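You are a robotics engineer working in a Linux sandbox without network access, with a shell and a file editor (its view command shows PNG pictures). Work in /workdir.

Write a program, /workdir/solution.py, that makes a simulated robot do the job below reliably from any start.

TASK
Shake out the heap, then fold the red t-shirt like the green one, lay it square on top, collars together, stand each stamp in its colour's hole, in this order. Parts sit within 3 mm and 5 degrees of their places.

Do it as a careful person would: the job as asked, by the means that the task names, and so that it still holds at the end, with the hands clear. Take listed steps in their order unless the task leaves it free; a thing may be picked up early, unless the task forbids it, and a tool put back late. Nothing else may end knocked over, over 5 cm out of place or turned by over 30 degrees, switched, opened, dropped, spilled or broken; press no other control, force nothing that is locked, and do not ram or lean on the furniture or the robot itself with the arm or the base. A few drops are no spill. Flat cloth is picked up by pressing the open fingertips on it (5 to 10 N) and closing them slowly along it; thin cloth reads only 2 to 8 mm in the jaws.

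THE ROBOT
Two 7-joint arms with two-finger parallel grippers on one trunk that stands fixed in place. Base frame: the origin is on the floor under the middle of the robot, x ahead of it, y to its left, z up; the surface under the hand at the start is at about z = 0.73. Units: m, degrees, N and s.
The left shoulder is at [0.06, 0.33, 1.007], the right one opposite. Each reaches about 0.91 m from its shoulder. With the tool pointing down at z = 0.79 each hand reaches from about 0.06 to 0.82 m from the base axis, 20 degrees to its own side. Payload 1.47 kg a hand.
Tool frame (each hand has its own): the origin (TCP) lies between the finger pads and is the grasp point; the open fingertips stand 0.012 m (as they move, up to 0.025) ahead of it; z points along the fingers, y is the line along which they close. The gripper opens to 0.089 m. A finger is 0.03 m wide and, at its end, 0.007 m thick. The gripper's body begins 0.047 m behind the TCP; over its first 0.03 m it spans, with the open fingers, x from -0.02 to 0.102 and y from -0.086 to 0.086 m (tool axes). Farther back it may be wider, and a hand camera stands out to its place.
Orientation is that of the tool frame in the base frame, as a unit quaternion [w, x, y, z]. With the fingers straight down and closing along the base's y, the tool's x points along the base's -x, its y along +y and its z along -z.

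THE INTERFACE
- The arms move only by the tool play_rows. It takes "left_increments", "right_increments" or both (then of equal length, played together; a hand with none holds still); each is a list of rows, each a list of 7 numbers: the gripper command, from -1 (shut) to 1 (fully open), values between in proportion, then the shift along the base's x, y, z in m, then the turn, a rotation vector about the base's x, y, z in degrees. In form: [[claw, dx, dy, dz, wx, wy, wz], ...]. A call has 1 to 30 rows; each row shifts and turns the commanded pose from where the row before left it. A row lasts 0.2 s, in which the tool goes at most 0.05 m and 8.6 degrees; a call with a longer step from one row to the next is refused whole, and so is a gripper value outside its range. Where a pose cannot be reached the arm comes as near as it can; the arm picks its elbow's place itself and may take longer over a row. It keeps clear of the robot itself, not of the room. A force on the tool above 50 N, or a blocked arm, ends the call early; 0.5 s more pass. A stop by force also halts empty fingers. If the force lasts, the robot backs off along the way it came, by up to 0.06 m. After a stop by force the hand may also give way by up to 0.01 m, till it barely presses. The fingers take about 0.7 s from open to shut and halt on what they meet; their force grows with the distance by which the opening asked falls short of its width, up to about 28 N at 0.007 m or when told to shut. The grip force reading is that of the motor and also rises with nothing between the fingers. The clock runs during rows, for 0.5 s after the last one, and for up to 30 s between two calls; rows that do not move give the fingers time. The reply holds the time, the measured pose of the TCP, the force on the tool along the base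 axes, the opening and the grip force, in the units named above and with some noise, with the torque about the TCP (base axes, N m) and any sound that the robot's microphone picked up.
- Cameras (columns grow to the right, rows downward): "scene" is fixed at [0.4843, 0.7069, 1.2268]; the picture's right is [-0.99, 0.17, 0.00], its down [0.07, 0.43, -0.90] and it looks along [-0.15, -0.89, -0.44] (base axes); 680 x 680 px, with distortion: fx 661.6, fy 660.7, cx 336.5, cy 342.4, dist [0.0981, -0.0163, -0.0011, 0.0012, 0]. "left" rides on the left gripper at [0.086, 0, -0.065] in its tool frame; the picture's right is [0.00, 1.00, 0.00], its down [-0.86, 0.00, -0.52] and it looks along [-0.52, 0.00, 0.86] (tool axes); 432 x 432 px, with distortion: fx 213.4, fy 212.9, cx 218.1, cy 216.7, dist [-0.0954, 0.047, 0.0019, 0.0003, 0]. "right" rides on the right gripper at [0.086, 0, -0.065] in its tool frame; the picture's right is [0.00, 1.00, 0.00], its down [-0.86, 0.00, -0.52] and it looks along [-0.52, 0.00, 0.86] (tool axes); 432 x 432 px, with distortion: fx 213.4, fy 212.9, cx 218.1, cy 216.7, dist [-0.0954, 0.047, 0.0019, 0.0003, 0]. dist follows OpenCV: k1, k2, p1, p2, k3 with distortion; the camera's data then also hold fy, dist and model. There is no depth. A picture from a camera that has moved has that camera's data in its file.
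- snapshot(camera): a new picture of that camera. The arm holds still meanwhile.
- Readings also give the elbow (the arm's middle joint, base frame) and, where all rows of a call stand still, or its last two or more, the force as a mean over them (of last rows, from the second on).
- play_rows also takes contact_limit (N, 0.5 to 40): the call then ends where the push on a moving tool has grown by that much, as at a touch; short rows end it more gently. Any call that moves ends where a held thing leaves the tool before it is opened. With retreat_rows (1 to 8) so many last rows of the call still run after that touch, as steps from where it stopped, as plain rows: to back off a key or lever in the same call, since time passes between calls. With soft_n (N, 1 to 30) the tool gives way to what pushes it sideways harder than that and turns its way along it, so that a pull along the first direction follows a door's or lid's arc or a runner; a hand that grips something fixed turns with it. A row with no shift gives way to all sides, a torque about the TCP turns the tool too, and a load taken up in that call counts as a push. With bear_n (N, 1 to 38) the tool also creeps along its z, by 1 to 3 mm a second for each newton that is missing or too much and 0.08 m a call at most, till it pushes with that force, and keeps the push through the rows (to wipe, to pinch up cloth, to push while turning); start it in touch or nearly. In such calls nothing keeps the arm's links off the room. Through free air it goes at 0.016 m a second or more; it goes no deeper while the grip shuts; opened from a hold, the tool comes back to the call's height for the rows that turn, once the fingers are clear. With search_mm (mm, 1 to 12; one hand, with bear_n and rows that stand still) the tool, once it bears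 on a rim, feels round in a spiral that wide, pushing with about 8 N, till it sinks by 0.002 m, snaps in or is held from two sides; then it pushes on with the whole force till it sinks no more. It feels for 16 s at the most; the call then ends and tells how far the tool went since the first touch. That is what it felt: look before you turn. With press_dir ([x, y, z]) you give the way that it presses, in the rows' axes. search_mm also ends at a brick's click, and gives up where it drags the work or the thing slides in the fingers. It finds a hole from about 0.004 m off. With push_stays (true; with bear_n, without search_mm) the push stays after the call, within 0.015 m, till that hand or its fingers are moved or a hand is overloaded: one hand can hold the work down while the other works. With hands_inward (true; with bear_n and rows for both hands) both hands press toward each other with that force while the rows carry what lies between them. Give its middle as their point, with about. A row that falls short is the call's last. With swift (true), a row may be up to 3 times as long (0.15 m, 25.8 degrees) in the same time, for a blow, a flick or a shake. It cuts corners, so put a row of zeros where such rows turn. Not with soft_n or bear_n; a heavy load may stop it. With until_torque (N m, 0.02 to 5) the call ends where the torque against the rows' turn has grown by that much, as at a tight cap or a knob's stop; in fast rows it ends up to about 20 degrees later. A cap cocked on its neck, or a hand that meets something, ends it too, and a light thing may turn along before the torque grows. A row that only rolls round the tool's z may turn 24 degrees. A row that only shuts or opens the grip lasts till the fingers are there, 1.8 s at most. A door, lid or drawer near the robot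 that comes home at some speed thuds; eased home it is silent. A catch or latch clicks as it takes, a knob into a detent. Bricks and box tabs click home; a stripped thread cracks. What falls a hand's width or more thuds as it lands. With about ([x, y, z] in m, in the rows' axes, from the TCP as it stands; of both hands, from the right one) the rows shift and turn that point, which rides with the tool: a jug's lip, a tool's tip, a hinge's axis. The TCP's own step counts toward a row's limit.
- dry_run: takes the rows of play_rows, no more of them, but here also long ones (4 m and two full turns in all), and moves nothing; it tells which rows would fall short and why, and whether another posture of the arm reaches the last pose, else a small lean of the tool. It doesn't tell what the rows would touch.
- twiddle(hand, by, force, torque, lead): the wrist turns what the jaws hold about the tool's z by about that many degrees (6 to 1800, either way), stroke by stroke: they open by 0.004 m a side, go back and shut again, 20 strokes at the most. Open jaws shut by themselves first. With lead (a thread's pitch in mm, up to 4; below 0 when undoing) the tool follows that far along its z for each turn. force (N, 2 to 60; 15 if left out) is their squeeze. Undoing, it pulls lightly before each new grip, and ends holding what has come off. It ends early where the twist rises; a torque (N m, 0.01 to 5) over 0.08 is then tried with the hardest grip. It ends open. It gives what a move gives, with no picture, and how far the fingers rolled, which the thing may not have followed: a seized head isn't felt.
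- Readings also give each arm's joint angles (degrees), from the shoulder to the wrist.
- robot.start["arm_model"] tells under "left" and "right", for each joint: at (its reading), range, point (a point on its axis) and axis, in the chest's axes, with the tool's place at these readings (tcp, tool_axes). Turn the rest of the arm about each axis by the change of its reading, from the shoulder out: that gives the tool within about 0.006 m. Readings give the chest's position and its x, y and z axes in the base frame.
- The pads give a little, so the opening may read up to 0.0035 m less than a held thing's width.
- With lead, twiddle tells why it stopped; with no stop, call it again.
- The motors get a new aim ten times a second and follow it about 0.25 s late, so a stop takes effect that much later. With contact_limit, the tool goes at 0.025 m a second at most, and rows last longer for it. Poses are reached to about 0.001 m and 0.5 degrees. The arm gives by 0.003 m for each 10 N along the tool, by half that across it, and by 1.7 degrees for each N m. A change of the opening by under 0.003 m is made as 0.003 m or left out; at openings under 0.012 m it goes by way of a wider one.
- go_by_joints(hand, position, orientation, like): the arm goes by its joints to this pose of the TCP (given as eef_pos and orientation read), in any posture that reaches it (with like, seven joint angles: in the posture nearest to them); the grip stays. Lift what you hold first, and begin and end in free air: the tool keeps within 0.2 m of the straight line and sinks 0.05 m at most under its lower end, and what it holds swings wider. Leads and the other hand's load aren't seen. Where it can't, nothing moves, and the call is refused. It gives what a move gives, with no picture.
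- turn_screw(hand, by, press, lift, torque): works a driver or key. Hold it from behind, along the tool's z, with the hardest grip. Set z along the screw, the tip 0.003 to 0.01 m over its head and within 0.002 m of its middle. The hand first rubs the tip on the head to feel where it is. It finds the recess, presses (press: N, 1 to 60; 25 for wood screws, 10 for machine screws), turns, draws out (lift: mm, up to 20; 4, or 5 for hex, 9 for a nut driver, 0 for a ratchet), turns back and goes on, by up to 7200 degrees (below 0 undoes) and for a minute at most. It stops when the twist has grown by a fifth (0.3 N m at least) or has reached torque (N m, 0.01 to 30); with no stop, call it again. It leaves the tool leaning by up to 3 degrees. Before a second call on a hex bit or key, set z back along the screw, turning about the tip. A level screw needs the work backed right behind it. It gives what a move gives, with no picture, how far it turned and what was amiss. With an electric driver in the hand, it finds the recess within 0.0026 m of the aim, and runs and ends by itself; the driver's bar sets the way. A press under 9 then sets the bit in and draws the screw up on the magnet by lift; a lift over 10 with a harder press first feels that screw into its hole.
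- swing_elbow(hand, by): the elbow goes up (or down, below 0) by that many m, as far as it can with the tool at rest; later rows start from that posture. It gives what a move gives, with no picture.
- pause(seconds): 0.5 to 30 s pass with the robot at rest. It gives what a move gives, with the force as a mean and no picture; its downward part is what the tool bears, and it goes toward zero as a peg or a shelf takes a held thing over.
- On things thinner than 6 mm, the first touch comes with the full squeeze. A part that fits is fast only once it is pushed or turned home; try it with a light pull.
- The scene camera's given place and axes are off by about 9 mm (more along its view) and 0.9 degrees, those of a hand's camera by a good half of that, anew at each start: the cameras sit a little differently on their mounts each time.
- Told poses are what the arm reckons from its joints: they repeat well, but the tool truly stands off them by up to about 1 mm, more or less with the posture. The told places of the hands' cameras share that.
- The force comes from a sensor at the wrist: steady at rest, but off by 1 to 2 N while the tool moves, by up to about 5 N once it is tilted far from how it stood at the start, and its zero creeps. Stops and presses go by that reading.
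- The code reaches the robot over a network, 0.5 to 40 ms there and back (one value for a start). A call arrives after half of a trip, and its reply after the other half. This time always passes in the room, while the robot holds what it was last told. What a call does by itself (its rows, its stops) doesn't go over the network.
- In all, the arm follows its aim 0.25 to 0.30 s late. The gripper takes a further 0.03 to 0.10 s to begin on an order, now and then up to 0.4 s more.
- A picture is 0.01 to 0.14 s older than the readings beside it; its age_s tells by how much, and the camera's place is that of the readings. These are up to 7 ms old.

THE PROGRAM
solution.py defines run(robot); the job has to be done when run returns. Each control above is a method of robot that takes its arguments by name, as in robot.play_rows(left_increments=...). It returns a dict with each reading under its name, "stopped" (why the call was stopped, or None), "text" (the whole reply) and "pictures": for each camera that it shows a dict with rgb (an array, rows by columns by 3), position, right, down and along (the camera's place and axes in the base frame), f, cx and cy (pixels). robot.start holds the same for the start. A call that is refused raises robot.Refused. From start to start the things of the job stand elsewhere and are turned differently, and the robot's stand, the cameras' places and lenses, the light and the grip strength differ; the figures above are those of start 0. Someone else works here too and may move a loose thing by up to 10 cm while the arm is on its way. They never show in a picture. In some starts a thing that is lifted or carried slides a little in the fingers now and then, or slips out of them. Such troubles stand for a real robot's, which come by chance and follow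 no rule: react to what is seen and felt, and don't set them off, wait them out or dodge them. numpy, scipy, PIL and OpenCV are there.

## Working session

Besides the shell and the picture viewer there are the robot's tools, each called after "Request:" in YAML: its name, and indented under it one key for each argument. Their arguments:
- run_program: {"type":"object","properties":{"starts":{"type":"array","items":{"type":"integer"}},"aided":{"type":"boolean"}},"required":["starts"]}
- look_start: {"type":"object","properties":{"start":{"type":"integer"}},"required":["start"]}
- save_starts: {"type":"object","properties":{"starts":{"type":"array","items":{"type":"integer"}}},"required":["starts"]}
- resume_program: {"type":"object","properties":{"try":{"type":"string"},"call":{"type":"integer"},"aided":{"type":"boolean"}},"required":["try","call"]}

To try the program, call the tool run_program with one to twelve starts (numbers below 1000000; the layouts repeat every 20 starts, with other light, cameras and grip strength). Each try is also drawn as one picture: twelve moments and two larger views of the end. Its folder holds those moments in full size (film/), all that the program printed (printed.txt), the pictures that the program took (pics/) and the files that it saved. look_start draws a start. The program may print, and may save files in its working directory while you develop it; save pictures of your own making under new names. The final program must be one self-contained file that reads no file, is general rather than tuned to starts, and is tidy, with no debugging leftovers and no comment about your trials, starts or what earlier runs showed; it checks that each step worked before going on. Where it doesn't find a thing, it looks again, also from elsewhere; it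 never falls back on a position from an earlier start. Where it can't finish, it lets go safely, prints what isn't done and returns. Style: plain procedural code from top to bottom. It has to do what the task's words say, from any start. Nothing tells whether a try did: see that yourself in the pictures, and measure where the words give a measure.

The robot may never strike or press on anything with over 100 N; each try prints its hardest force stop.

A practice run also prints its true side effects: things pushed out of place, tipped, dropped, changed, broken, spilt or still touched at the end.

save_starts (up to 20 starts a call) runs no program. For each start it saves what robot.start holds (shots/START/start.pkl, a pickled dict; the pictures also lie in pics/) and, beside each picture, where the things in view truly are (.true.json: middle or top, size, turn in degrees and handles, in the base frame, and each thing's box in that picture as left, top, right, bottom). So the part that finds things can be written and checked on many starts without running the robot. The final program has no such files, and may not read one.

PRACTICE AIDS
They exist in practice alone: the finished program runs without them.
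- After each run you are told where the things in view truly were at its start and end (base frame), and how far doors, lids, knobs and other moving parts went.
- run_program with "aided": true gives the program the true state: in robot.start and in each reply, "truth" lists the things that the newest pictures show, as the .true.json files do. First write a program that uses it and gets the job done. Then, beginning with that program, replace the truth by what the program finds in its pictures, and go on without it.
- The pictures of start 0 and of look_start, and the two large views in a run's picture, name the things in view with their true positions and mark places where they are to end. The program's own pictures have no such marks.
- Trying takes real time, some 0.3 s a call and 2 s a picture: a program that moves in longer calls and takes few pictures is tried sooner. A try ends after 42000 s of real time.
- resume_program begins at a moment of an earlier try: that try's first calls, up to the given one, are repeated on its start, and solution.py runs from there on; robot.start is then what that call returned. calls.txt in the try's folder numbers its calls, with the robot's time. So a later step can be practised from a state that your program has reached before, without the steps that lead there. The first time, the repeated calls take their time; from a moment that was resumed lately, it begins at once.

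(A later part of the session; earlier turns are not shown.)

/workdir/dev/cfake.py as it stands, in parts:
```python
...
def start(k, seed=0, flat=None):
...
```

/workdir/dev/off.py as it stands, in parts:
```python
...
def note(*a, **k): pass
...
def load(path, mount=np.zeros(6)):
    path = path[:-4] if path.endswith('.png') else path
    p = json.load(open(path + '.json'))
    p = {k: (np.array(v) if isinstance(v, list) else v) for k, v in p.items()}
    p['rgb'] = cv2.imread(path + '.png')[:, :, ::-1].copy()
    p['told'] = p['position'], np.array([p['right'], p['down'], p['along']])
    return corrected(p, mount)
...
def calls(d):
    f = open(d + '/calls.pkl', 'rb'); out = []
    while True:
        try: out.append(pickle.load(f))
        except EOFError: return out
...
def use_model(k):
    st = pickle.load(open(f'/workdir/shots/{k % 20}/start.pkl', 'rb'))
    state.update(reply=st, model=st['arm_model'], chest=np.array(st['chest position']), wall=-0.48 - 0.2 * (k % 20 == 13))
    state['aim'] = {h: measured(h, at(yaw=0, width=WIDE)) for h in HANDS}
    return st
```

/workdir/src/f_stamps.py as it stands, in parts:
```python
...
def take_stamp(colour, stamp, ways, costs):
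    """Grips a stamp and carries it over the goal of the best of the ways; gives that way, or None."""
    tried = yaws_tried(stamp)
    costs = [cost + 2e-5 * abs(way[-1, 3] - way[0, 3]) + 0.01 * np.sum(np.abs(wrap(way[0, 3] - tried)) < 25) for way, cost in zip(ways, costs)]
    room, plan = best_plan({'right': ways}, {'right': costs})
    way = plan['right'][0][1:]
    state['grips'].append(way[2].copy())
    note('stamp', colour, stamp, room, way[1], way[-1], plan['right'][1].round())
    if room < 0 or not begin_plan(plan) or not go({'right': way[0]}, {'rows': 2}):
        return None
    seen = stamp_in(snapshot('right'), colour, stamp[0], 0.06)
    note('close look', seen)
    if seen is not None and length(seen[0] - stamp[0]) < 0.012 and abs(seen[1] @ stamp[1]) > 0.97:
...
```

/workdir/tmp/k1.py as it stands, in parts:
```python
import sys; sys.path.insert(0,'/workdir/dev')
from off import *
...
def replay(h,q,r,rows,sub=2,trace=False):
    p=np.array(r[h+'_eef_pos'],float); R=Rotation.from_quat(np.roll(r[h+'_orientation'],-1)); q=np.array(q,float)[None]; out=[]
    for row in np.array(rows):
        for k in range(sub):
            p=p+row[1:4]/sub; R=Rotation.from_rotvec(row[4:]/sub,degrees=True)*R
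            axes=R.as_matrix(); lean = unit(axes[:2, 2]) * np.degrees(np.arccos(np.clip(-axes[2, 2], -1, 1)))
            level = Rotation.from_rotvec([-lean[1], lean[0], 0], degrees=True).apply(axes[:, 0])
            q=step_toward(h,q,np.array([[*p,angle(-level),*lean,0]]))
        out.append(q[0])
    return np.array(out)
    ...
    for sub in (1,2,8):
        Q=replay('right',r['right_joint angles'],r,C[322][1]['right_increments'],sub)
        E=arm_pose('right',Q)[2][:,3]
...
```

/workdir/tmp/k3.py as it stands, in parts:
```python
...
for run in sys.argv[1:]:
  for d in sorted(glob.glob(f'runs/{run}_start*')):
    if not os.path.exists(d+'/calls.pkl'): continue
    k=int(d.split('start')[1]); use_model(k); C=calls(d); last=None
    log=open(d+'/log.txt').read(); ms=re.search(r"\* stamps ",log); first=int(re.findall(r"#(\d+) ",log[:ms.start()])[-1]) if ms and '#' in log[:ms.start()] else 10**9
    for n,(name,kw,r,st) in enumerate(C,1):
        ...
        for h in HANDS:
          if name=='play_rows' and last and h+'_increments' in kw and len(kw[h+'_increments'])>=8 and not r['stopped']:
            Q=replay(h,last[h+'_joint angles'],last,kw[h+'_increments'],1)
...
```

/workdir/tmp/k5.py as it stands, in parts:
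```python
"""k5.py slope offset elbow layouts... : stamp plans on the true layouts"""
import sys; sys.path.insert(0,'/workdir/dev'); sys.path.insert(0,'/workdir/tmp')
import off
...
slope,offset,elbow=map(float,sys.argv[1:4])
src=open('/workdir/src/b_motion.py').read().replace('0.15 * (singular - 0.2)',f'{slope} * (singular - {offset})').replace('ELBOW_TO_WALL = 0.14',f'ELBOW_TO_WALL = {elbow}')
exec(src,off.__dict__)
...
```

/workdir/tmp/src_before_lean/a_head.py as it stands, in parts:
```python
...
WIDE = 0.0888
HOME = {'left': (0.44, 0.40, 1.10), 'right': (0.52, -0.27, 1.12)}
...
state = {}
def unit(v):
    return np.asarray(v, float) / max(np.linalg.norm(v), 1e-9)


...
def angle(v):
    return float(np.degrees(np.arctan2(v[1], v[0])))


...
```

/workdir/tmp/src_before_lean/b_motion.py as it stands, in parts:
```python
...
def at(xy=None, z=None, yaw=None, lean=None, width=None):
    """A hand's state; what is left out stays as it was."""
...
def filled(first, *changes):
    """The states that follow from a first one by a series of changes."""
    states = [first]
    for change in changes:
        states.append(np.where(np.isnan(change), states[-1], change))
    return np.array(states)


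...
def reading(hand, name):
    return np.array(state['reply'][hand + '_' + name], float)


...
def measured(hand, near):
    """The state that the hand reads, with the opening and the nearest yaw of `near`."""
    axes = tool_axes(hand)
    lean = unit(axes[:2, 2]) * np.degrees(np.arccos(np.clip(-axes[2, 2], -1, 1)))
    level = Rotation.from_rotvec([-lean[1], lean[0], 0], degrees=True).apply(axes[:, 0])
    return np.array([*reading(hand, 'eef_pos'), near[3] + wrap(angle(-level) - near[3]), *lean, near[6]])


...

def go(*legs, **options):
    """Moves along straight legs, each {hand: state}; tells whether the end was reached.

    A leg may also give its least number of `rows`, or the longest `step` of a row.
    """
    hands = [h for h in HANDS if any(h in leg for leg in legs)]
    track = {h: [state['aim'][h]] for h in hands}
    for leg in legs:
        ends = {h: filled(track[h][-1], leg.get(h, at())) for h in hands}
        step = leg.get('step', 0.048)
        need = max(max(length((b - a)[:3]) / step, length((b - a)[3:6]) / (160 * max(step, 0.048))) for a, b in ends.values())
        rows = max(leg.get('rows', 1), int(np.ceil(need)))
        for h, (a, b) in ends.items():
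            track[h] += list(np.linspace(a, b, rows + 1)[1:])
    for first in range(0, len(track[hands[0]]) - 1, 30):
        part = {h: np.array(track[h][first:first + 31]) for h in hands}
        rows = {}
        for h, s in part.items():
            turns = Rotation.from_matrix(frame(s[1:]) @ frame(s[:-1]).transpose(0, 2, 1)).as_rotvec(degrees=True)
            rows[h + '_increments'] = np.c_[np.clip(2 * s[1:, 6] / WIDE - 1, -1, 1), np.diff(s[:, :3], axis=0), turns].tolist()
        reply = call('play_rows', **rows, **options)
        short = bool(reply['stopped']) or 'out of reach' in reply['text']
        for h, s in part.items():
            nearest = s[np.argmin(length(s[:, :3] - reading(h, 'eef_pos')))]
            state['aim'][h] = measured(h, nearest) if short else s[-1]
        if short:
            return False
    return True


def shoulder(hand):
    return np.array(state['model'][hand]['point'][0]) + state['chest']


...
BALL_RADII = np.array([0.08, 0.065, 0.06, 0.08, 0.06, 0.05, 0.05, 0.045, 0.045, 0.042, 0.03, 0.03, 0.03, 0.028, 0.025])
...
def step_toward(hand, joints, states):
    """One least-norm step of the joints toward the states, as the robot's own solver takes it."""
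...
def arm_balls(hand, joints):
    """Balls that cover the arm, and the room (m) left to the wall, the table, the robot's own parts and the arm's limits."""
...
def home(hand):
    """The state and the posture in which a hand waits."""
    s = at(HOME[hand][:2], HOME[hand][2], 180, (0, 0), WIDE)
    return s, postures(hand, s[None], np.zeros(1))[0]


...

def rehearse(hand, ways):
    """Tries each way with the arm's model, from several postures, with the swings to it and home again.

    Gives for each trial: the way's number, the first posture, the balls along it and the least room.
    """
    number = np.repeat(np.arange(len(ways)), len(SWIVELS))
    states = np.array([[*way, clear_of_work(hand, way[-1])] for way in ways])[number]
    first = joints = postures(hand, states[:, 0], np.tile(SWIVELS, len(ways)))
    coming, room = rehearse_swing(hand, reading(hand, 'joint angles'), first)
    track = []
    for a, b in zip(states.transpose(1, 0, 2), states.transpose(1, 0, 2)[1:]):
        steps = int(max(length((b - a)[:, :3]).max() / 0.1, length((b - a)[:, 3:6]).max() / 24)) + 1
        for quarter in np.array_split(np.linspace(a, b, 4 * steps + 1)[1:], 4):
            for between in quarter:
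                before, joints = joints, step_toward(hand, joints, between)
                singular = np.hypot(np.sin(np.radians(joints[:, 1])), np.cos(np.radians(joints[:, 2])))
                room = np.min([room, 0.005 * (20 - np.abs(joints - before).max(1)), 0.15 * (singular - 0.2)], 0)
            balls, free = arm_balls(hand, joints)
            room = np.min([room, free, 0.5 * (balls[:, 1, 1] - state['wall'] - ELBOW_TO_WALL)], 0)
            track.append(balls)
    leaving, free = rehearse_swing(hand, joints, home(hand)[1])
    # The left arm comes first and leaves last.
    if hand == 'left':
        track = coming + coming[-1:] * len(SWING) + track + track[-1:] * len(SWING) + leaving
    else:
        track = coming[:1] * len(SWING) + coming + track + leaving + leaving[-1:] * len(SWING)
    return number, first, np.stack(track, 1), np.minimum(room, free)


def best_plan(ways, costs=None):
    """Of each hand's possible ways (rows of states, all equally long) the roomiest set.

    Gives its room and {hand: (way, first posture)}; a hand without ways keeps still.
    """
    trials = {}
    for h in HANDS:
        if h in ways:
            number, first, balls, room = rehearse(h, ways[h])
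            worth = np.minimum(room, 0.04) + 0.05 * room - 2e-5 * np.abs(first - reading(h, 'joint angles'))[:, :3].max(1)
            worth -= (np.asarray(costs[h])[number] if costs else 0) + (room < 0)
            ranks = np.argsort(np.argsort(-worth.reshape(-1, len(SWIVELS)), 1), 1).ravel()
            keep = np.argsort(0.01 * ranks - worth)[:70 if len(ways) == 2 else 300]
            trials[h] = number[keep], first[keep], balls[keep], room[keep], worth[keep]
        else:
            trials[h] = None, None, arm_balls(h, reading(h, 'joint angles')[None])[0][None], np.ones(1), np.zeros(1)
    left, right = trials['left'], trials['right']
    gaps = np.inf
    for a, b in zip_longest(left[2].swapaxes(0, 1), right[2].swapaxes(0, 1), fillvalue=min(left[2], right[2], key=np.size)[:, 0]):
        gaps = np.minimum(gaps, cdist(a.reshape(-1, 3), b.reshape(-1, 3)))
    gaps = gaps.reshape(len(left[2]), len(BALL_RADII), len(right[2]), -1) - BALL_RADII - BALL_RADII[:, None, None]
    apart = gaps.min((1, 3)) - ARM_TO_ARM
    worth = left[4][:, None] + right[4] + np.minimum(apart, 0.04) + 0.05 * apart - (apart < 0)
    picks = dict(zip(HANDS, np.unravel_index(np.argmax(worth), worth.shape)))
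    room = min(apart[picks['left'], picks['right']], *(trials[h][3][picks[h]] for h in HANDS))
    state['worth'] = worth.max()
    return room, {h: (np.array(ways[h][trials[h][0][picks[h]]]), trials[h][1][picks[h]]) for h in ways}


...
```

```bash
cd /workdir; (timeout 570 python3 tmp/k5.py 0.15 0.38 0.14 $(seq 0 9) > tmp/o1.txt &  timeout 570 python3 tmp/k5.py 0.15 0.38 0.14 $(seq 10 19) > tmp/o2.txt; wait); cat tmp/o1.txt tmp/o2.txt; python3 - <<'E'
import sys; sys.path.insert(0,'dev')
from off import *
use_model(145); state['wall']=-0.4839
for q in ([101.9, -20.8, -52.7, 148.5, -9.5, 52.1, 57.7],[102, -19, -57, 122, -17, 70,-40],[-88, 11, 103, 94, -10, 89, 16],[-55, 11, 66, 114, -13, 63, 16],[86, -17, -47, 117, -15, 75,-49]):
    b,room=arm_balls('right',np.array([q],float)); print((b[0,:5,1]-BALL_RADII[:5]-state['wall']).round(3), b[0,1,1]-state['wall'])
E
```

```text
0 | pu r0.011 s0.46/0.24 w0.25/0.23 t 12 c0.000 | bl r0.015 s0.53/0.33 w0.29/0.25 t 12 c0.000 | gr r0.027 s0.55/0.34 w0.31/0.27 t 12 c0.000
1 | pu r0.024 s0.54/0.34 w0.23/0.07 t 24 c0.000 | bl r0.017 s0.50/0.28 w0.26/0.24 t 12 c0.000 | gr r0.018 s0.87/0.77 w0.18/0.16 t 12 c0.000
2 | pu r0.016 s0.76/0.59 w0.17/0.15 t-12 c0.000 | bl r0.018 s0.49/0.26 w0.27/0.22 t 12 c0.000 | gr r0.018 s0.87/0.56 w0.18/0.15 t-12 c0.000
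3 | pu r0.011 s0.46/0.26 w0.25/0.23 t 12 c0.000 | bl r0.017 s0.51/0.29 w0.29/0.24 t 12 c0.000 | gr r0.022 s0.72/0.50 w0.18/0.17 t  0 c0.000
4 | pu r0.019 s0.70/0.51 w0.18/0.16 t 12 c0.000 | bl r0.015 s0.53/0.34 w0.30/0.26 t 12 c0.000 | gr r0.027 s0.55/0.34 w0.31/0.27 t 12 c0.000
5 | pu r0.011 s0.52/0.40 w0.25/0.23 t 12 c0.000 | bl r0.018 s0.49/0.27 w0.26/0.22 t 12 c0.000 | gr r0.027 s0.56/0.29 w0.31/0.25 t 12 c0.000
6 | pu r0.011 s0.46/0.27 w0.25/0.23 t 12 c0.000 | bl r0.015 s0.53/0.33 w0.29/0.25 t 12 c0.000 | gr r0.021 s0.70/0.46 w0.18/0.17 t  0 c0.000
7 | pu r0.011 s0.45/0.24 w0.25/0.23 t 12 c0.000 | bl r0.017 s0.49/0.21 w0.29/0.22 t 12 c0.000 | gr r0.026 s0.56/0.32 w0.31/0.26 t 12 c0.000
8 | pu r0.026 s0.54/0.30 w0.30/0.25 t 24 c0.000 | bl r0.016 s0.46/0.28 w0.28/0.24 t 12 c0.000 | gr r0.027 s0.56/0.30 w0.30/0.26 t 12 c0.000
9 | pu r0.024 s0.56/0.35 w0.30/0.27 t 24 c0.000 | bl r0.017 s0.49/0.27 w0.26/0.22 t 12 c0.000 | gr r0.024 s0.56/0.37 w0.31/0.27 t 12 c0.002
10 | pu r0.001 s0.71/0.50 w0.14/0.12 t  0 c0.000 | bl r0.018 s0.49/0.31 w0.29/0.25 t 12 c0.000 | gr r0.019 s0.84/0.72 w0.18/0.16 t 12 c0.000
11 | pu r0.024 s0.55/0.33 w0.30/0.26 t 24 c0.000 | bl r0.018 s0.47/0.26 w0.27/0.22 t 12 c0.000 | gr r0.023 s0.59/0.43 w0.32/0.29 t 12 c0.000
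12 | pu r0.021 s0.67/0.51 w0.18/0.17 t 12 c0.000 | bl r0.018 s0.48/0.28 w0.29/0.24 t 12 c0.000 | gr r0.017 s0.78/0.61 w0.17/0.16 t  0 c0.000
13 | pu r0.038 s0.93/0.84 w0.30/0.27 t 24 c0.000 | bl r0.034 s0.86/0.69 w0.27/0.23 t 12 c0.000 | gr r0.045 s0.91/0.80 w0.31/0.29 t 12 c0.000
14 | pu r0.011 s0.52/0.40 w0.25/0.23 t 12 c0.000 | bl r0.014 s0.54/0.34 w0.29/0.26 t 12 c0.000 | gr r0.025 s0.57/0.37 w0.32/0.27 t 12 c0.000
15 | pu r0.016 s0.50/0.35 w0.24/0.22 t 12 c0.000 | bl r0.018 s0.48/0.27 w0.27/0.23 t 12 c0.000 | gr r0.018 s0.88/0.60 w0.18/0.16 t-12 c0.011
16 | pu r0.018 s0.72/0.52 w0.18/0.16 t 12 c0.000 | bl r0.009 s0.91/0.78 w0.16/0.13 t 12 c0.000 | gr r0.026 s0.55/0.37 w0.31/0.27 t 12 c0.000
17 | pu r0.018 s0.61/0.41 w0.18/0.16 t 12 c0.000 | bl r0.017 s0.50/0.27 w0.28/0.23 t 12 c0.000 | gr r0.027 s0.56/0.34 w0.31/0.27 t 12 c0.000
18 | pu r0.021 s0.67/0.50 w0.18/0.17 t 12 c0.000 | bl r0.017 s0.82/0.71 w0.18/0.16 t 12 c0.000 | gr r0.026 s0.56/0.37 w0.31/0.27 t 12 c0.000
19 | pu r0.012 s0.44/0.23 w0.25/0.23 t 12 c0.000 | bl r0.016 s0.49/0.28 w0.25/0.24 t 12 c0.000 | gr r0.025 s0.57/0.37 w0.32/0.27 t 12 c0.000
[ 0.042  0.025 -0.006  0.098  0.206] 0.08995179111733514
[ 0.045  0.031 -0.003  0.104  0.211] 0.09634170923080715
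[ 0.053  0.046 -0.005  0.058  0.104] 0.11144014474389641
[0.056 0.053 0.    0.065 0.111] 0.11845236901100586
[ 0.047  0.035 -0.005  0.096  0.193] 0.10005311347216239
```

```bash
cd /workdir; cat > tmp/k6.py <<'E'
"""k6.py RUN... : least ball-to-wall gap by call, with twins, from the real joints"""
import sys; sys.path.insert(0,'/workdir/dev'); sys.path.insert(0,'/workdir/tmp')
from k1 import *
import re
def states_of(r,rows,h='right'):
    p=np.array(r[h+'_eef_pos'],float); R=Rotation.from_quat(np.roll(r[h+'_orientation'],-1)); out=[]
    for row in np.r_[np.zeros((1,7)),rows]:
        p=p+row[1:4]; R=Rotation.from_rotvec(row[4:],degrees=True)*R
        axes=R.as_matrix(); lean = unit(axes[:2, 2]) * np.degrees(np.arccos(np.clip(-axes[2, 2], -1, 1)))
        level = Rotation.from_rotvec([-lean[1], lean[0], 0], degrees=True).apply(axes[:, 0])
        out.append([*p,angle(-level),*lean,0])
    return np.array(out)
for run in sys.argv[1:]:
  for d in sorted(glob.glob(f'runs/{run}_start*')):
    if not os.path.exists(d+'/calls.pkl'): continue
    k=int(d.split('start')[1]); use_model(k); C=calls(d); last=None; out=[]; log=open(d+'/log.txt').read()
    for n,(name,kw,r,st) in enumerate(C,1):
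        if 't' not in r: continue
        if name=='play_rows' and last and 'right_increments' in kw and st['wall'] is not None and len(kw['right_increments'])>=4:
            joints=np.array(last['right_joint angles'])+np.outer((-2,0,2),(1,0,-1,0,0,0,0)); gaps=[]
            for s in states_of(last,kw['right_increments']):
                joints=step_toward('right',joints,np.tile(s,(3,1))); gaps.append((arm_balls('right',joints)[0][...,1]-BALL_RADII)-st['wall'])
            gaps=np.array(gaps)
            if gaps.min()<0.025:
                step=re.search(r'\* STEP (\S+)',log[log.index(f'#{n} '):])
                out.append(f"#{n} {step[1] if step else 'stamp'} {gaps.min():.3f} ball {gaps.min((0,1)).argmin()} mid {gaps[:,1].min():.3f}")
        last=r
    print(d, *out, sep=' | ',flush=True)
E
(timeout 570 python3 tmp/k6.py 025 > tmp/o1.txt &  timeout 570 python3 tmp/k6.py 022 021 > tmp/o2.txt; wait); cat tmp/o1.txt tmp/o2.txt
```

```text
runs/025_start140 | #2 rope 0.013 ball 11 mid 0.013 | #428 pile 0.005 ball 12 mid 0.005 | #431 pile 0.012 ball 12 mid 0.012 | #466 stamp -0.085 ball 2 mid 0.090
runs/025_start141 | #261 pile 0.005 ball 5 mid 0.005 | #264 pile 0.011 ball 12 mid 0.011 | #576 pile 0.005 ball 5 mid 0.006 | #579 pile 0.013 ball 12 mid 0.013 | #630 stamp -0.042 ball 2 mid 0.099
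runs/025_start142 | #393 pile 0.008 ball 12 mid 0.008 | #395 pile 0.016 ball 12 mid 0.016
runs/025_start143 | #2 rope 0.002 ball 2 mid 0.006 | #663 pile 0.009 ball 12 mid 0.009 | #666 pile 0.015 ball 12 mid 0.015 | #1312 pile 0.008 ball 12 mid 0.008 | #1315 pile 0.015 ball 12 mid 0.015 | #1350 stamp -0.071 ball 2 mid 0.094
runs/025_start144 | #2 rope -0.004 ball 11 mid -0.004 | #392 pile 0.007 ball 5 mid 0.007 | #395 pile 0.014 ball 12 mid 0.014
runs/025_start145 | #285 pile 0.007 ball 5 mid 0.007 | #288 pile 0.013 ball 12 mid 0.013 | #323 stamp -0.093 ball 2 mid -0.093 | #324 stamp -0.009 ball 2 mid -0.006
runs/025_start146 | #262 pile 0.008 ball 5 mid 0.008 | #265 pile 0.012 ball 12 mid 0.012 | #505 pile 0.012 ball 5 mid 0.012 | #508 pile 0.018 ball 12 mid 0.018
runs/025_start147 | #374 pile 0.006 ball 5 mid 0.006 | #377 pile 0.013 ball 12 mid 0.013 | #412 stamp -0.092 ball 2 mid 0.052
runs/025_start148 | #1131 pile 0.010 ball 12 mid 0.010 | #1134 pile 0.016 ball 12 mid 0.016 | #1361 pile 0.004 ball 12 mid 0.004 | #1364 pile 0.010 ball 12 mid 0.010 | #1399 stamp -0.099 ball 2 mid -0.098
runs/025_start149 | #264 pile 0.006 ball 12 mid 0.006 | #267 pile 0.011 ball 12 mid 0.011 | #503 pile 0.006 ball 12 mid 0.006 | #506 pile 0.013 ball 12 mid 0.013 | #745 pile 0.007 ball 12 mid 0.007 | #748 pile 0.014 ball 12 mid 0.014 | #1048 pile 0.009 ball 12 mid 0.009 | #1051 pile 0.013 ball 12 mid 0.013 | #1086 stamp -0.095 ball 2 mid 0.095
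runs/025_start150 | #383 pile 0.010 ball 12 mid 0.010 | #386 pile 0.014 ball 12 mid 0.014 | #624 pile 0.007 ball 5 mid 0.007 | #627 pile 0.014 ball 12 mid 0.014 | #662 stamp -0.088 ball 2 mid 0.086
runs/025_start153 | #2 rope -0.105 ball 11 mid -0.105 | #1217 pile 0.014 ball 12 mid 0.015 | #1218 pile 0.015 ball 12 mid 0.015 | #1220 pile 0.021 ball 12 mid 0.021 | #1221 pile 0.019 ball 12 mid 0.019 | #1448 pile 0.021 ball 12 mid 0.021 | #1449 pile 0.020 ball 12 mid 0.020
runs/022_start100 | #264 pile 0.008 ball 12 mid 0.008 | #266 pile 0.013 ball 12 mid 0.013 | #510 pile 0.010 ball 12 mid 0.011 | #512 pile 0.016 ball 12 mid 0.016
runs/022_start102 | #343 pile 0.012 ball 5 mid 0.012 | #345 pile 0.019 ball 12 mid 0.019 | #628 pile 0.005 ball 12 mid 0.005 | #630 pile 0.012 ball 12 mid 0.012
runs/022_start104 | #420 pile 0.008 ball 12 mid 0.008 | #422 pile 0.017 ball 12 mid 0.017 | #667 pile 0.008 ball 5 mid 0.008 | #669 pile 0.015 ball 12 mid 0.015
runs/022_start107 | #289 pile 0.008 ball 12 mid 0.008 | #291 pile 0.014 ball 12 mid 0.014 | #521 pile 0.006 ball 5 mid 0.006 | #523 pile 0.012 ball 12 mid 0.012
runs/022_start108 | #354 pile 0.007 ball 12 mid 0.007 | #356 pile 0.010 ball 12 mid 0.010 | #625 pile 0.007 ball 12 mid 0.007 | #627 pile 0.014 ball 12 mid 0.014
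runs/022_start109 | #284 pile 0.008 ball 5 mid 0.008 | #286 pile 0.015 ball 12 mid 0.015 | #532 pile 0.006 ball 5 mid 0.006 | #534 pile 0.013 ball 12 mid 0.013
runs/022_start110 | #292 pile 0.010 ball 5 mid 0.010 | #294 pile 0.017 ball 12 mid 0.017 | #531 pile 0.007 ball 5 mid 0.007 | #533 pile 0.014 ball 12 mid 0.014
runs/022_start111 | #291 pile 0.007 ball 12 mid 0.007 | #293 pile 0.014 ball 12 mid 0.014 | #581 pile 0.010 ball 12 mid 0.010 | #583 pile 0.016 ball 12 mid 0.016
runs/022_start112 | #446 pile 0.006 ball 12 mid 0.006 | #448 pile 0.011 ball 12 mid 0.011
runs/022_start114 | #286 pile 0.010 ball 12 mid 0.010 | #288 pile 0.016 ball 12 mid 0.016 | #555 pile 0.010 ball 5 mid 0.010 | #557 pile 0.017 ball 12 mid 0.017
runs/022_start116 | #284 pile 0.011 ball 12 mid 0.011 | #286 pile 0.016 ball 12 mid 0.016
runs/022_start133 | #312 pile 0.020 ball 12 mid 0.020 | #561 pile 0.017 ball 12 mid 0.017 | #563 pile 0.024 ball 12 mid 0.024 | #564 pile 0.024 ball 12 mid 0.024
runs/021_start101 | #442 pile 0.012 ball 12 mid 0.012 | #444 pile 0.018 ball 12 mid 0.018 | #678 pile 0.012 ball 5 mid 0.012 | #680 pile 0.014 ball 12 mid 0.014
runs/021_start103 | #570 pile 0.012 ball 12 mid 0.012 | #572 pile 0.015 ball 12 mid 0.015 | #820 pile 0.013 ball 12 mid 0.013 | #822 pile 0.019 ball 12 mid 0.019
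runs/021_start105 | #2 rope -0.004 ball 2 mid -0.001 | #517 pile 0.012 ball 12 mid 0.012 | #519 pile 0.019 ball 12 mid 0.019 | #759 pile 0.016 ball 12 mid 0.016 | #761 pile 0.022 ball 12 mid 0.022
runs/021_start106 | #271 pile 0.010 ball 5 mid 0.010 | #273 pile 0.014 ball 12 mid 0.014 | #487 pile 0.010 ball 12 mid 0.010 | #489 pile 0.016 ball 12 mid 0.016 | #732 pile 0.011 ball 5 mid 0.012 | #734 pile 0.013 ball 12 mid 0.013
runs/021_start113 | #2 rope -0.061 ball 11 mid -0.061
runs/021_start92 | #314 pile 0.012 ball 12 mid 0.012 | #316 pile 0.017 ball 12 mid 0.017
runs/021_start94 | #268 pile 0.006 ball 12 mid 0.006 | #270 pile 0.011 ball 12 mid 0.011 | #519 pile 0.014 ball 5 mid 0.014 | #521 pile 0.018 ball 12 mid 0.018 | #754 pile 0.011 ball 5 mid 0.011 | #756 pile 0.014 ball 12 mid 0.014
runs/021_start95 | #310 pile 0.009 ball 5 mid 0.009 | #312 pile 0.013 ball 12 mid 0.013 | #576 pile 0.014 ball 12 mid 0.014 | #578 pile 0.019 ball 12 mid 0.019 | #815 pile 0.014 ball 5 mid 0.014 | #817 pile 0.018 ball 12 mid 0.018
runs/021_start96 | #2 rope 0.000 ball 2 mid 0.004 | #571 pile 0.012 ball 12 mid 0.012 | #573 pile 0.015 ball 12 mid 0.015
runs/021_start97 | #325 pile 0.012 ball 12 mid 0.012 | #327 pile 0.015 ball 12 mid 0.015 | #566 pile 0.011 ball 5 mid 0.011 | #568 pile 0.013 ball 12 mid 0.013
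runs/021_start98 | #502 pile 0.012 ball 5 mid 0.012 | #504 pile 0.015 ball 12 mid 0.015 | #743 pile 0.010 ball 5 mid 0.011 | #745 pile 0.013 ball 12 mid 0.013
runs/021_start99 | #2 rope 0.000 ball 2 mid 0.004 | #440 pile 0.010 ball 12 mid 0.010 | #442 pile 0.012 ball 12 mid 0.012 | #684 pile 0.014 ball 5 mid 0.014 | #686 pile 0.017 ball 12 mid 0.017
```

```bash
cd /workdir; cat > tmp/k7.py <<'E'
import sys; sys.path.insert(0,'/workdir/dev'); sys.path.insert(0,'/workdir/tmp')
from k1 import *
starts={}
for f in glob.glob('shots/*/start.pkl'):
    r=pickle.load(open(f,'rb')); starts[int(f.split('/')[1])]={k:v for k,v in r.items() if k!='pictures'}
for f in sorted(glob.glob('runs/*/calls.pkl')):
    k=int(f.split('/')[1].split('start')[1])
    if k in starts: continue
    c=pickle.load(open(f,'rb'))
    if c[0]=='play_rows' and 'right_increments' not in c[1] and c[2]['t']<12: starts[k]=c[2]
pickle.dump(starts,open('tmp/starts.pkl','wb')); print(len(starts))
def gap(q): return (arm_balls('right',q)[0][...,1]-BALL_RADII).min(-1)-state['wall']
rows=[]
for k,r in sorted(starts.items()):
    use_model(k); state['wall']=-0.484-0.2*(k%20==13); state['reply']=r; a=measured('right',at(yaw=0,width=WIDE)); q0=np.array(r['right_joint angles'])[None]; out=[]
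    for unwind in (40,0,-40):
        b=filled(a,at(HOME['right'][:2],HOME['right'][2],a[3]+unwind*np.sign(q0[0,6])))[1]; q=q0; g=[]
        for s in np.linspace(a,b,12): q=step_toward('right',q,s[None]); g.append(gap(q)[0])
        out.append((min(g),gap(q)[0])); 
        if unwind==40: qe=q
    sw=gap(q0+(home('right')[1]-q0)*np.linspace(0,1,12)[:,None])
    rows.append((k,gap(q0)[0],out[0][0],out[0][1],out[1][0],out[2][0],sw.min(),*q0[0],*a[:4]))
R=np.array(rows); np.set_printoptions(precision=3,suppress=True,linewidth=220)
print('k, start gap, rows min, rows end, unwind0, unwind-40, swing min, joints, pose'); print(R[np.argsort(R[:,2])][:22]); print(R[:,7:].min(0),R[:,7:].max(0),sep='\n')
E
python3 tmp/k7.py
```

```text
105
k, start gap, rows min, rows end, unwind0, unwind-40, swing min, joints, pose
[[   9.      -0.002   -0.003    0.055   -0.003   -0.003   -0.002  -60.8    -22.5     40.7    118.9     14.8     78.8    154.7      0.447   -0.411    1.054    0.   ]
 [ 144.       0.      -0.       0.055   -0.      -0.       0.     -60.8    -22.5     41.2    119.5     14.9     78.2    155.1      0.449   -0.409    1.049    0.   ]
 [  82.       0.001    0.       0.039    0.       0.       0.001   20.5    -25.1     -9.2    129.3     -4.1     75.6   -167.       0.407   -0.274    1.037    0.115]
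 [  20.       0.001    0.001    0.036    0.001    0.001    0.001   34.     -15.5    -22.7    121.9     -6.2     72.6   -166.1      0.46    -0.27     1.026    0.   ]
 [  66.       0.002    0.002    0.039    0.002    0.002    0.002   19.9    -27.4     -5.     129.1     -2.3     78.3   -164.1      0.389   -0.25     1.05     0.115]
 [ 105.       0.003    0.003    0.039    0.003    0.003    0.003   21.2    -23.      -9.8    127.2     -3.9     75.7   -166.9      0.417   -0.271    1.039    0.   ]
 [  10.       0.003    0.003    0.039    0.003    0.003    0.003   20.4    -26.5     -4.7    125.      -2.2     81.4   -163.5      0.393   -0.245    1.071    0.115]
 [  69.       0.005    0.005    0.039    0.005    0.005    0.005   22.     -22.      -9.2    126.8     -3.6     75.    -165.6      0.421   -0.26     1.037    0.   ]
 [   7.       0.006    0.006    0.039    0.006    0.006    0.006   20.5    -25.3     -4.3    121.4     -1.8     84.    -163.2      0.396   -0.24     1.088    0.115]
 [  99.       0.008    0.008    0.039    0.008    0.008    0.008   19.8    -24.9     -3.4    126.1     -1.5     78.8   -162.9      0.399   -0.236    1.058    0.   ]
 [  96.       0.008    0.008    0.039    0.008    0.008    0.008   19.8    -24.8     -3.3    128.3     -1.4     76.5   -162.8      0.399   -0.234    1.043    0.   ]
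 [  51.       0.008    0.008    0.039    0.008    0.008    0.008   19.9    -24.8     -3.3    126.8     -1.4     77.9   -162.9      0.399   -0.234    1.052    0.   ]
 [  52.       0.009    0.009    0.068    0.009    0.009    0.009  -69.9    -29.5     44.4    113.6     20.1     88.5    149.9      0.433   -0.4      1.097    0.115]
 [ 143.       0.01     0.01     0.039    0.01     0.01     0.01    20.     -23.9     -2.9    127.8     -1.2     76.1   -162.5      0.402   -0.229    1.042    0.115]
 [  15.       0.011    0.011    0.039    0.011    0.011    0.011   20.2    -23.3     -2.9    120.4     -1.2     82.8   -162.3      0.404   -0.228    1.085    0.   ]
 [  29.       0.013    0.013    0.074    0.013    0.013    0.013  -82.4     -7.9     71.1    114.9      8.1     67.8    165.4      0.518   -0.396    0.995    0.115]
 [  26.       0.016    0.016    0.063    0.016    0.016    0.016  -68.4    -20.7     52.4    121.5     17.3     72.1    156.9      0.471   -0.393    1.012   -0.344]
 [ 140.       0.017    0.017    0.056    0.017    0.017    0.017  -61.8    -25.3     41.4    114.8     16.5     84.9    155.2      0.442   -0.392    1.085    0.   ]
 [  68.       0.026    0.026    0.056    0.026    0.026    0.026  -60.5    -29.9     40.3    120.6     18.9     83.5    153.5      0.426   -0.383    1.068    0.115]
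 [  94.       0.03     0.03     0.055    0.03     0.03     0.03   -60.2    -17.      47.2    116.9     12.8     75.1    162.5      0.48    -0.379    1.036   -0.115]
 [  21.       0.035    0.035    0.056    0.035    0.035    0.032  -61.1    -27.2     42.7    117.      18.1     84.     156.3      0.441   -0.374    1.076    0.   ]
 [ 110.       0.035    0.035    0.061    0.035    0.035    0.035  -60.5    -36.4     40.5    128.9     23.      81.2    150.2      0.404   -0.374    1.038    0.115]]
[-102.9    -71.5    -22.7    101.9     -6.2     67.8   -167.       0.345   -0.543    0.989   -0.344]
[ 34.     -7.9    86.9   141.     50.4   104.2   165.9     0.549  -0.228   1.097   0.229]
```

```bash
cd /workdir; python3 - <<'E'
p='src/b_motion.py'; s=open(p).read()
s=s.replace('''def go(*legs, **options):''','''def keeps_off_wall(states):
    """Tells whether the right arm keeps off the wall along some states, even if its elbow strays a little."""
    joints, gaps = reading('right', 'joint angles') + np.outer((-2, 0, 2), (1, 0, -1, 0, 0, 0, 0)), []
    for s in states:
        joints = step_toward('right', joints, np.tile(s, (3, 1)))
        gaps.append((arm_balls('right', joints)[0][..., 1] - BALL_RADII).min() - state['wall'])
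    return min(gaps) > min(gaps[0], 0) - 0.012


def go(*legs, **options):''')
s=s.replace('''    for first in range(0, len(track[hands[0]]) - 1, 30):''','''    if 'right' in track and not keeps_off_wall(track['right']):
        note('GUARD', track['right'][0], track['right'][-1], reading('right', 'joint angles'))
        return False
    for first in range(0, len(track[hands[0]]) - 1, 30):''')
s=s.replace('''def rehearse(hand, ways):
    """Tries each way with the arm's model, from several postures, with the swings to it and home again.

''','''def rehearse(hand, ways, wary):
    """Tries each way with the arm's model, from several postures, with the swings to it and home again.

    `wary` is how far the shoulder has to keep from its singular posture, near which the elbow strays.
''')
s=s.replace("0.15 * (singular - 0.2)","0.15 * (singular - wary)")
s=s.replace("def best_plan(ways, costs=None):","def best_plan(ways, costs=None, wary=0.2):").replace("rehearse(h, ways[h])","rehearse(h, ways[h], wary)")
open(p,'w').write(s)
p='src/f_stamps.py'; s=open(p).read()
s=s.replace("best_plan({'right': ways}, {'right': costs})","best_plan({'right': ways}, {'right': costs}, wary=0.34)")
open(p,'w').write(s)
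E
python3 - <<'E'
import sys; sys.path.insert(0,'/workdir/dev')
from off import *
import time
starts=pickle.load(open('/workdir/tmp/starts.pkl','rb')); bad=[]
for k,r in sorted(starts.items()):
    use_model(k); state['reply']=r; state['wall']=shoulder('right')[1]-0.15; a=measured('right',at(yaw=0,width=WIDE))
    b=filled(a,at(HOME['right'][:2],HOME['right'][2],a[3]+40*np.sign(r['right_joint angles'][6])))[1]
    t=time.time(); ok=keeps_off_wall(np.linspace(a,b,8)); t=time.time()-t
    if not ok: bad.append(k)
print(bad,t)
E
grep -n "best_plan" src/*.py; cat tmp/s15.py | head -60
```

```text
[] 0.0036373138427734375
src/b_motion.py:222:def best_plan(ways, costs=None, wary=0.2):
src/c_see.py:131:    room, plan = best_plan({hand: ways}, {hand: costs})
src/e_cloth.py:47:        room, plan = best_plan(ways, costs)
src/f_stamps.py:79:    room, plan = best_plan({'right': ways})
src/f_stamps.py:111:    room, plan = best_plan({'right': ways}, {'right': costs}, wary=0.34)
import sys; sys.path.insert(0,'/workdir/dev')
import off
from off import *
import cfake
def take(colour,stamp,ways,costs):
    costs=[c+2e-5*abs(w[-1,3]-w[0,3]) for w,c in zip(ways,costs)]
    t=time.time(); room,plan=best_plan({'right':ways},{'right':costs}); w=plan['right'][0]
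    print('  %-6s room %.3f yaw %4.0f -> %4.0f tilt %3.0f'%(colour,room,w[2,3],w[-1,3],w[2,4:6]@heading(w[2,3])),plan['right'][1].round(),'%.1fs'%(time.time()-t),flush=True)
off.take_stamp=take
for k in map(int,sys.argv[1:]):
    cfake.start(k); T={t['name']:t for f in glob.glob(f'shots/{k}/pics/*.true.json') for t in (lambda j:j if isinstance(j,list) else j.get('things',[]))(json.load(open(f)))}
    st={c:np.array(T[c+' peg stamp']['centre'][:2]) for c in COLOURS[::-1] if c+' peg stamp' in T}; print(k)
    for c in list(st):
        p=st.pop(c); obs=np.reshape([q+STAMP_RADIUS*heading(np.arange(0,360,30)) for q in st.values()],(-1,2))
        seat_stamp(c,(p,UP),obs)
```

```bash
cd /workdir; for k in 153 148 143; do echo == $k; grep -E "\* (SHIRT|SIDES)" runs/025_start$k/log.txt | grep -A1 " side area" | grep -v "^--" | cut -c5-170 | paste - - ; done; sed -n 1,40p dev/crep.py
```

```text
== 153
SHIRT 6 side area 0.1368 print 1471 [   0.5948    0.3994 -110.7072] misfit 0.0050097266 hems [1, -1] collar True	SIDES 0.2478 -0.1625 [0.1562 0.1549 0.1527 0.1513]
SHIRT 7 side area 0.1283 print 0 [   0.6059    0.3733 -107.0666] misfit 0.009083786 hems [1, -1] collar True	SIDES 0.2412 -0.1484 [0.1304 0.1346 0.1333 0.1369]
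SHIRT 11 side area 0.136 print 1487 [   0.5847    0.3904 -111.1465] misfit 0.010716004 hems [1, -1] collar True	SIDES 0.2374 -0.1727 [0.162  0.1617 0.1569 0.1551]
SHIRT 12 side area 0.1328 print 0 [   0.6011    0.3917 -109.4911] misfit 0.007480135 hems [1, -1] collar True	SIDES 0.2355 -0.1573 [0.1497 0.1571 0.1544 0.1517]
SHIRT 15 side area 0.1338 print 0 [   0.6119    0.3829 -112.5974] misfit 0.011224541 hems [1, -1] collar True	SIDES 0.244 -0.1654 [0.156  0.1549 0.1509 0.1484]
SHIRT 17 side area 0.1369 print 0 [   0.6171    0.387  -115.5396] misfit 0.008607711 hems [1, -1] collar True	SIDES 0.251 -0.1764 [0.1546 0.1535 0.1542 0.1505]
SHIRT 19 side area 0.1206 print 0 [   0.6303    0.3735 -105.6035] misfit 0.0057363315 hems [1, -1] collar True	SIDES 0.2554 -0.1211 [0.1105 0.1058 0.1065 0.1097]
SHIRT 6 side area 0.1331 print 0 [   0.6084    0.3937 -113.7893] misfit 0.010231566 hems [1, -1] collar True	SIDES 0.2424 -0.1736 [0.145  0.1511 0.1499 0.1507]
SHIRT 8 side area 0.136 print 0 [   0.6094    0.3939 -116.2971] misfit 0.009989307 hems [1, -1] collar True	SIDES 0.2459 -0.1759 [0.1569 0.154  0.1537 0.1516]
SHIRT 10 side area 0.1377 print 0 [   0.608     0.3921 -116.1113] misfit 0.009196179 hems [1, -1] collar True	SIDES 0.2501 -0.1877 [0.1563 0.1532 0.1545 0.1522]
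SHIRT 16 side area 0.1303 print 1522 [   0.6148    0.3785 -116.3584] misfit 0.018566577 hems [1, -1] collar True	SIDES 0.2376 -0.1691 [0.1426 0.1415 0.1421 0.1437]
SHIRT 17 side area 0.1224 print 0 [   0.5921    0.3666 -110.3149] misfit 0.029998729 hems [1, -1] collar True	SIDES 0.2295 -0.1598 [0.1452 0.1463 0.1414 0.1428]
SHIRT 5 side area 0.1335 print 0 [   0.6213    0.4068 -106.9655] misfit 0.0044034957 hems [1, -1] collar True	SIDES 0.2583 -0.1567 [0.1478 0.1526 0.1448 0.1363]
SHIRT 6 side area 0.1327 print 0 [   0.6415    0.3963 -118.4325] misfit 0.0038801043 hems [1, -1] collar True	SIDES 0.2582 -0.1658 [0.1258 0.1207 0.1245 0.13  ]
== 148
SHIRT 10 side area 0.1334 print 1515 [   0.6166    0.3801 -120.2243] misfit 0.018561553 hems [1, -1] collar True	SIDES 0.2428 -0.1876 [0.1352 0.1382 0.1436 0.1494]
SHIRT 11 side area 0.1254 print 0 [   0.602     0.3717 -106.9101] misfit 0.018391348 hems [1, -1] collar True	SIDES 0.2358 -0.155 [0.1342 0.1377 0.1411 0.1408]
SHIRT 15 side area 0.1274 print 1460 [   0.6145    0.359  -113.7698] misfit 0.026387323 hems [1, -1] collar True	SIDES 0.2372 -0.1665 [0.1393 0.1426 0.1442 0.1448]
SHIRT 16 side area 0.1259 print 0 [   0.6163    0.3693 -111.5621] misfit 0.02546984 hems [1, -1] collar True	SIDES 0.2354 -0.1568 [0.1447 0.1453 0.1442 0.1462]
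SHIRT 18 side area 0.1295 print 0 [   0.6065    0.3752 -107.9503] misfit 0.009204542 hems [1, -1] collar True	SIDES 0.2401 -0.152 [0.1347 0.1374 0.1394 0.1408]
SHIRT 1 side area 0.1338 print 1416 [   0.5924    0.3831 -113.3374] misfit 0.014936012 hems [1, -1] collar True	SIDES 0.2349 -0.1765 [0.1568 0.158  0.1566 0.1552]
SHIRT 2 side area 0.1332 print 0 [   0.6197    0.3824 -109.8291] misfit 0.0069941836 hems [1, -1] collar True	SIDES 0.2365 -0.1554 [0.1497 0.1485 0.1487 0.1495]
SHIRT 6 side area 0.1405 print 0 [   0.6199    0.4055 -114.2252] misfit 0.0023885225 hems [1, -1] collar True	SIDES 0.2542 -0.1703 [0.1594 0.1562 0.1555 0.1547]
== 143
SHIRT 5 side area 0.1156 print 0 [   0.6306    0.4014 -107.3441] misfit 0.0076054176 hems [1, -1] collar True	SIDES 0.2611 -0.1209 [0.1178 0.1014 0.0927 0.084 ]
SHIRT 12 side area 0.1198 print 0 [   0.6264    0.3662 -110.4084] misfit 0.01825082 hems [1, -1] collar True	SIDES 0.2614 -0.1334 [0.1324 0.1053 0.1044 0.1078]
SHIRT 14 side area 0.1141 print 938 [   0.6136    0.3607 -114.8208] misfit 0.041081946 hems [1, -1] collar True	SIDES 0.2224 -0.1539 [0.132  0.1302 0.1338 0.1347]
SHIRT 17 side area 0.1322 print 1229 [   0.5748    0.3727 -110.0659] misfit 0.025633777 hems [1, -1] collar True	SIDES 0.23 -0.1809 [0.1573 0.1578 0.1544 0.1555]
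SHIRT 18 side area 0.1279 print 0 [   0.5875    0.3736 -105.0831] misfit 0.023871504 hems [1, -1] collar True	SIDES 0.2332 -0.1576 [0.1556 0.1513 0.1514 0.1486]
SHIRT 1 side area 0.1394 print 1474 [   0.5949    0.3866 -113.697 ] misfit 0.0067588286 hems [1, -1] collar True	SIDES 0.2428 -0.1849 [0.1616 0.1621 0.1611 0.1598]
SHIRT 2 side area 0.1332 print 0 [   0.6265    0.3925 -112.0428] misfit 0.00323013 hems [1, -1] collar True	SIDES 0.2534 -0.1629 [0.1291 0.136  0.1314 0.1343]
SHIRT 12 side area 0.1328 print 1386 [   0.646     0.3667 -116.5288] misfit 0.004550813 hems [1, -1] collar True	SIDES 0.2623 -0.1589 [0.1126 0.1144 0.1242 0.1286]
SHIRT 13 side area 0.1274 print 0 [   0.6042    0.3742 -109.7364] misfit 0.025821306 hems [1, -1] collar True	SIDES 0.2341 -0.1596 [0.1474 0.1474 0.1431 0.1413]
SHIRT 15 side area 0.1361 print 0 [   0.6054    0.3842 -109.1118] misfit 0.0044608065 hems [1, -1] collar True	SIDES 0.2475 -0.1594 [0.1579 0.1529 0.1479 0.1442]
SHIRT 6 side area 0.1313 print 0 [   0.623     0.3956 -115.2881] misfit 0.0037744066 hems [1, -1] collar True	SIDES 0.253 -0.169 [0.1203 0.1225 0.1266 0.1314]
"""Sheet of the shirt as seen after each step: crep.py RUN size first last lanes..."""
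import sys, re; sys.path.insert(0,'/workdir/dev')
from off import *
def events(d):
    out, last, step, tag = [], None, 'heap', None
    for line in open(d + '/log.txt'):
        m = re.match(r'#(\d+) SNAP (\w+)', line)
        if m:
            last = int(m[1])
            if tag: out.append((last, 'peek ' + tag + ' ' + m[2])); tag = None
        elif '* PEEK' in line: tag = line.split()[2]
        elif '* STEP' in line: w = line.split(); step = w[2] + ('' if w[3] == 'True' else ' X')
        elif '* SEEN' in line: out.append((last, 'seen ' + line.split()[2] + ' ' + step)); step = '?'
    return out
def topview(p, label, centre, half=0.33, z=0.734, res=0.0015, marks=True):
    lo, hi = np.array(centre) - half, np.array(centre) + half
    im = bgr(colours_at(p, grid(lo, hi, res), z))[::-1, ::-1].copy()
    pix = lambda q: np.round(np.c_[(hi[1] - q[:, 1]) / res, (hi[0] - q[:, 0]) / res]).astype(np.int32)
    t = p['truth'].get('red t-shirt')
    if t and marks and 'own_corners' in t:
        for q, c in zip(pix(np.array(t['own_corners'] + [t['neck']])), [(255, 255, 0)] * 2 + [(0, 255, 0)] * 2 + [(255, 0, 0)]): cv2.circle(im, tuple(q), 4, c, -1)
        label += ' %.0f%%' % (100 * t['lies_open'])
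    cv2.putText(im, label, (3, 24), 0, 0.85, (0, 255, 255), 2)
    return im, pix
if __name__ == '__main__':
    run, size, a, b = sys.argv[1], *map(int, sys.argv[2:5]); rows = []
    for k in sys.argv[5:]:
        d = f'runs/{run}_start{k}'; S = shots(d); ev = [e for e in events(d) if e[1].startswith('seen shirt')]
        rows.append([topview(S[n], f'{k}#{n} ' + lab[11:], (0.49, 0.27 - 0.15 * (int(k) % 20 == 13)), 0.36)[0] for n, lab in ev[a:b]])
    sheet(rows, 'tmp/a.png', size)
```

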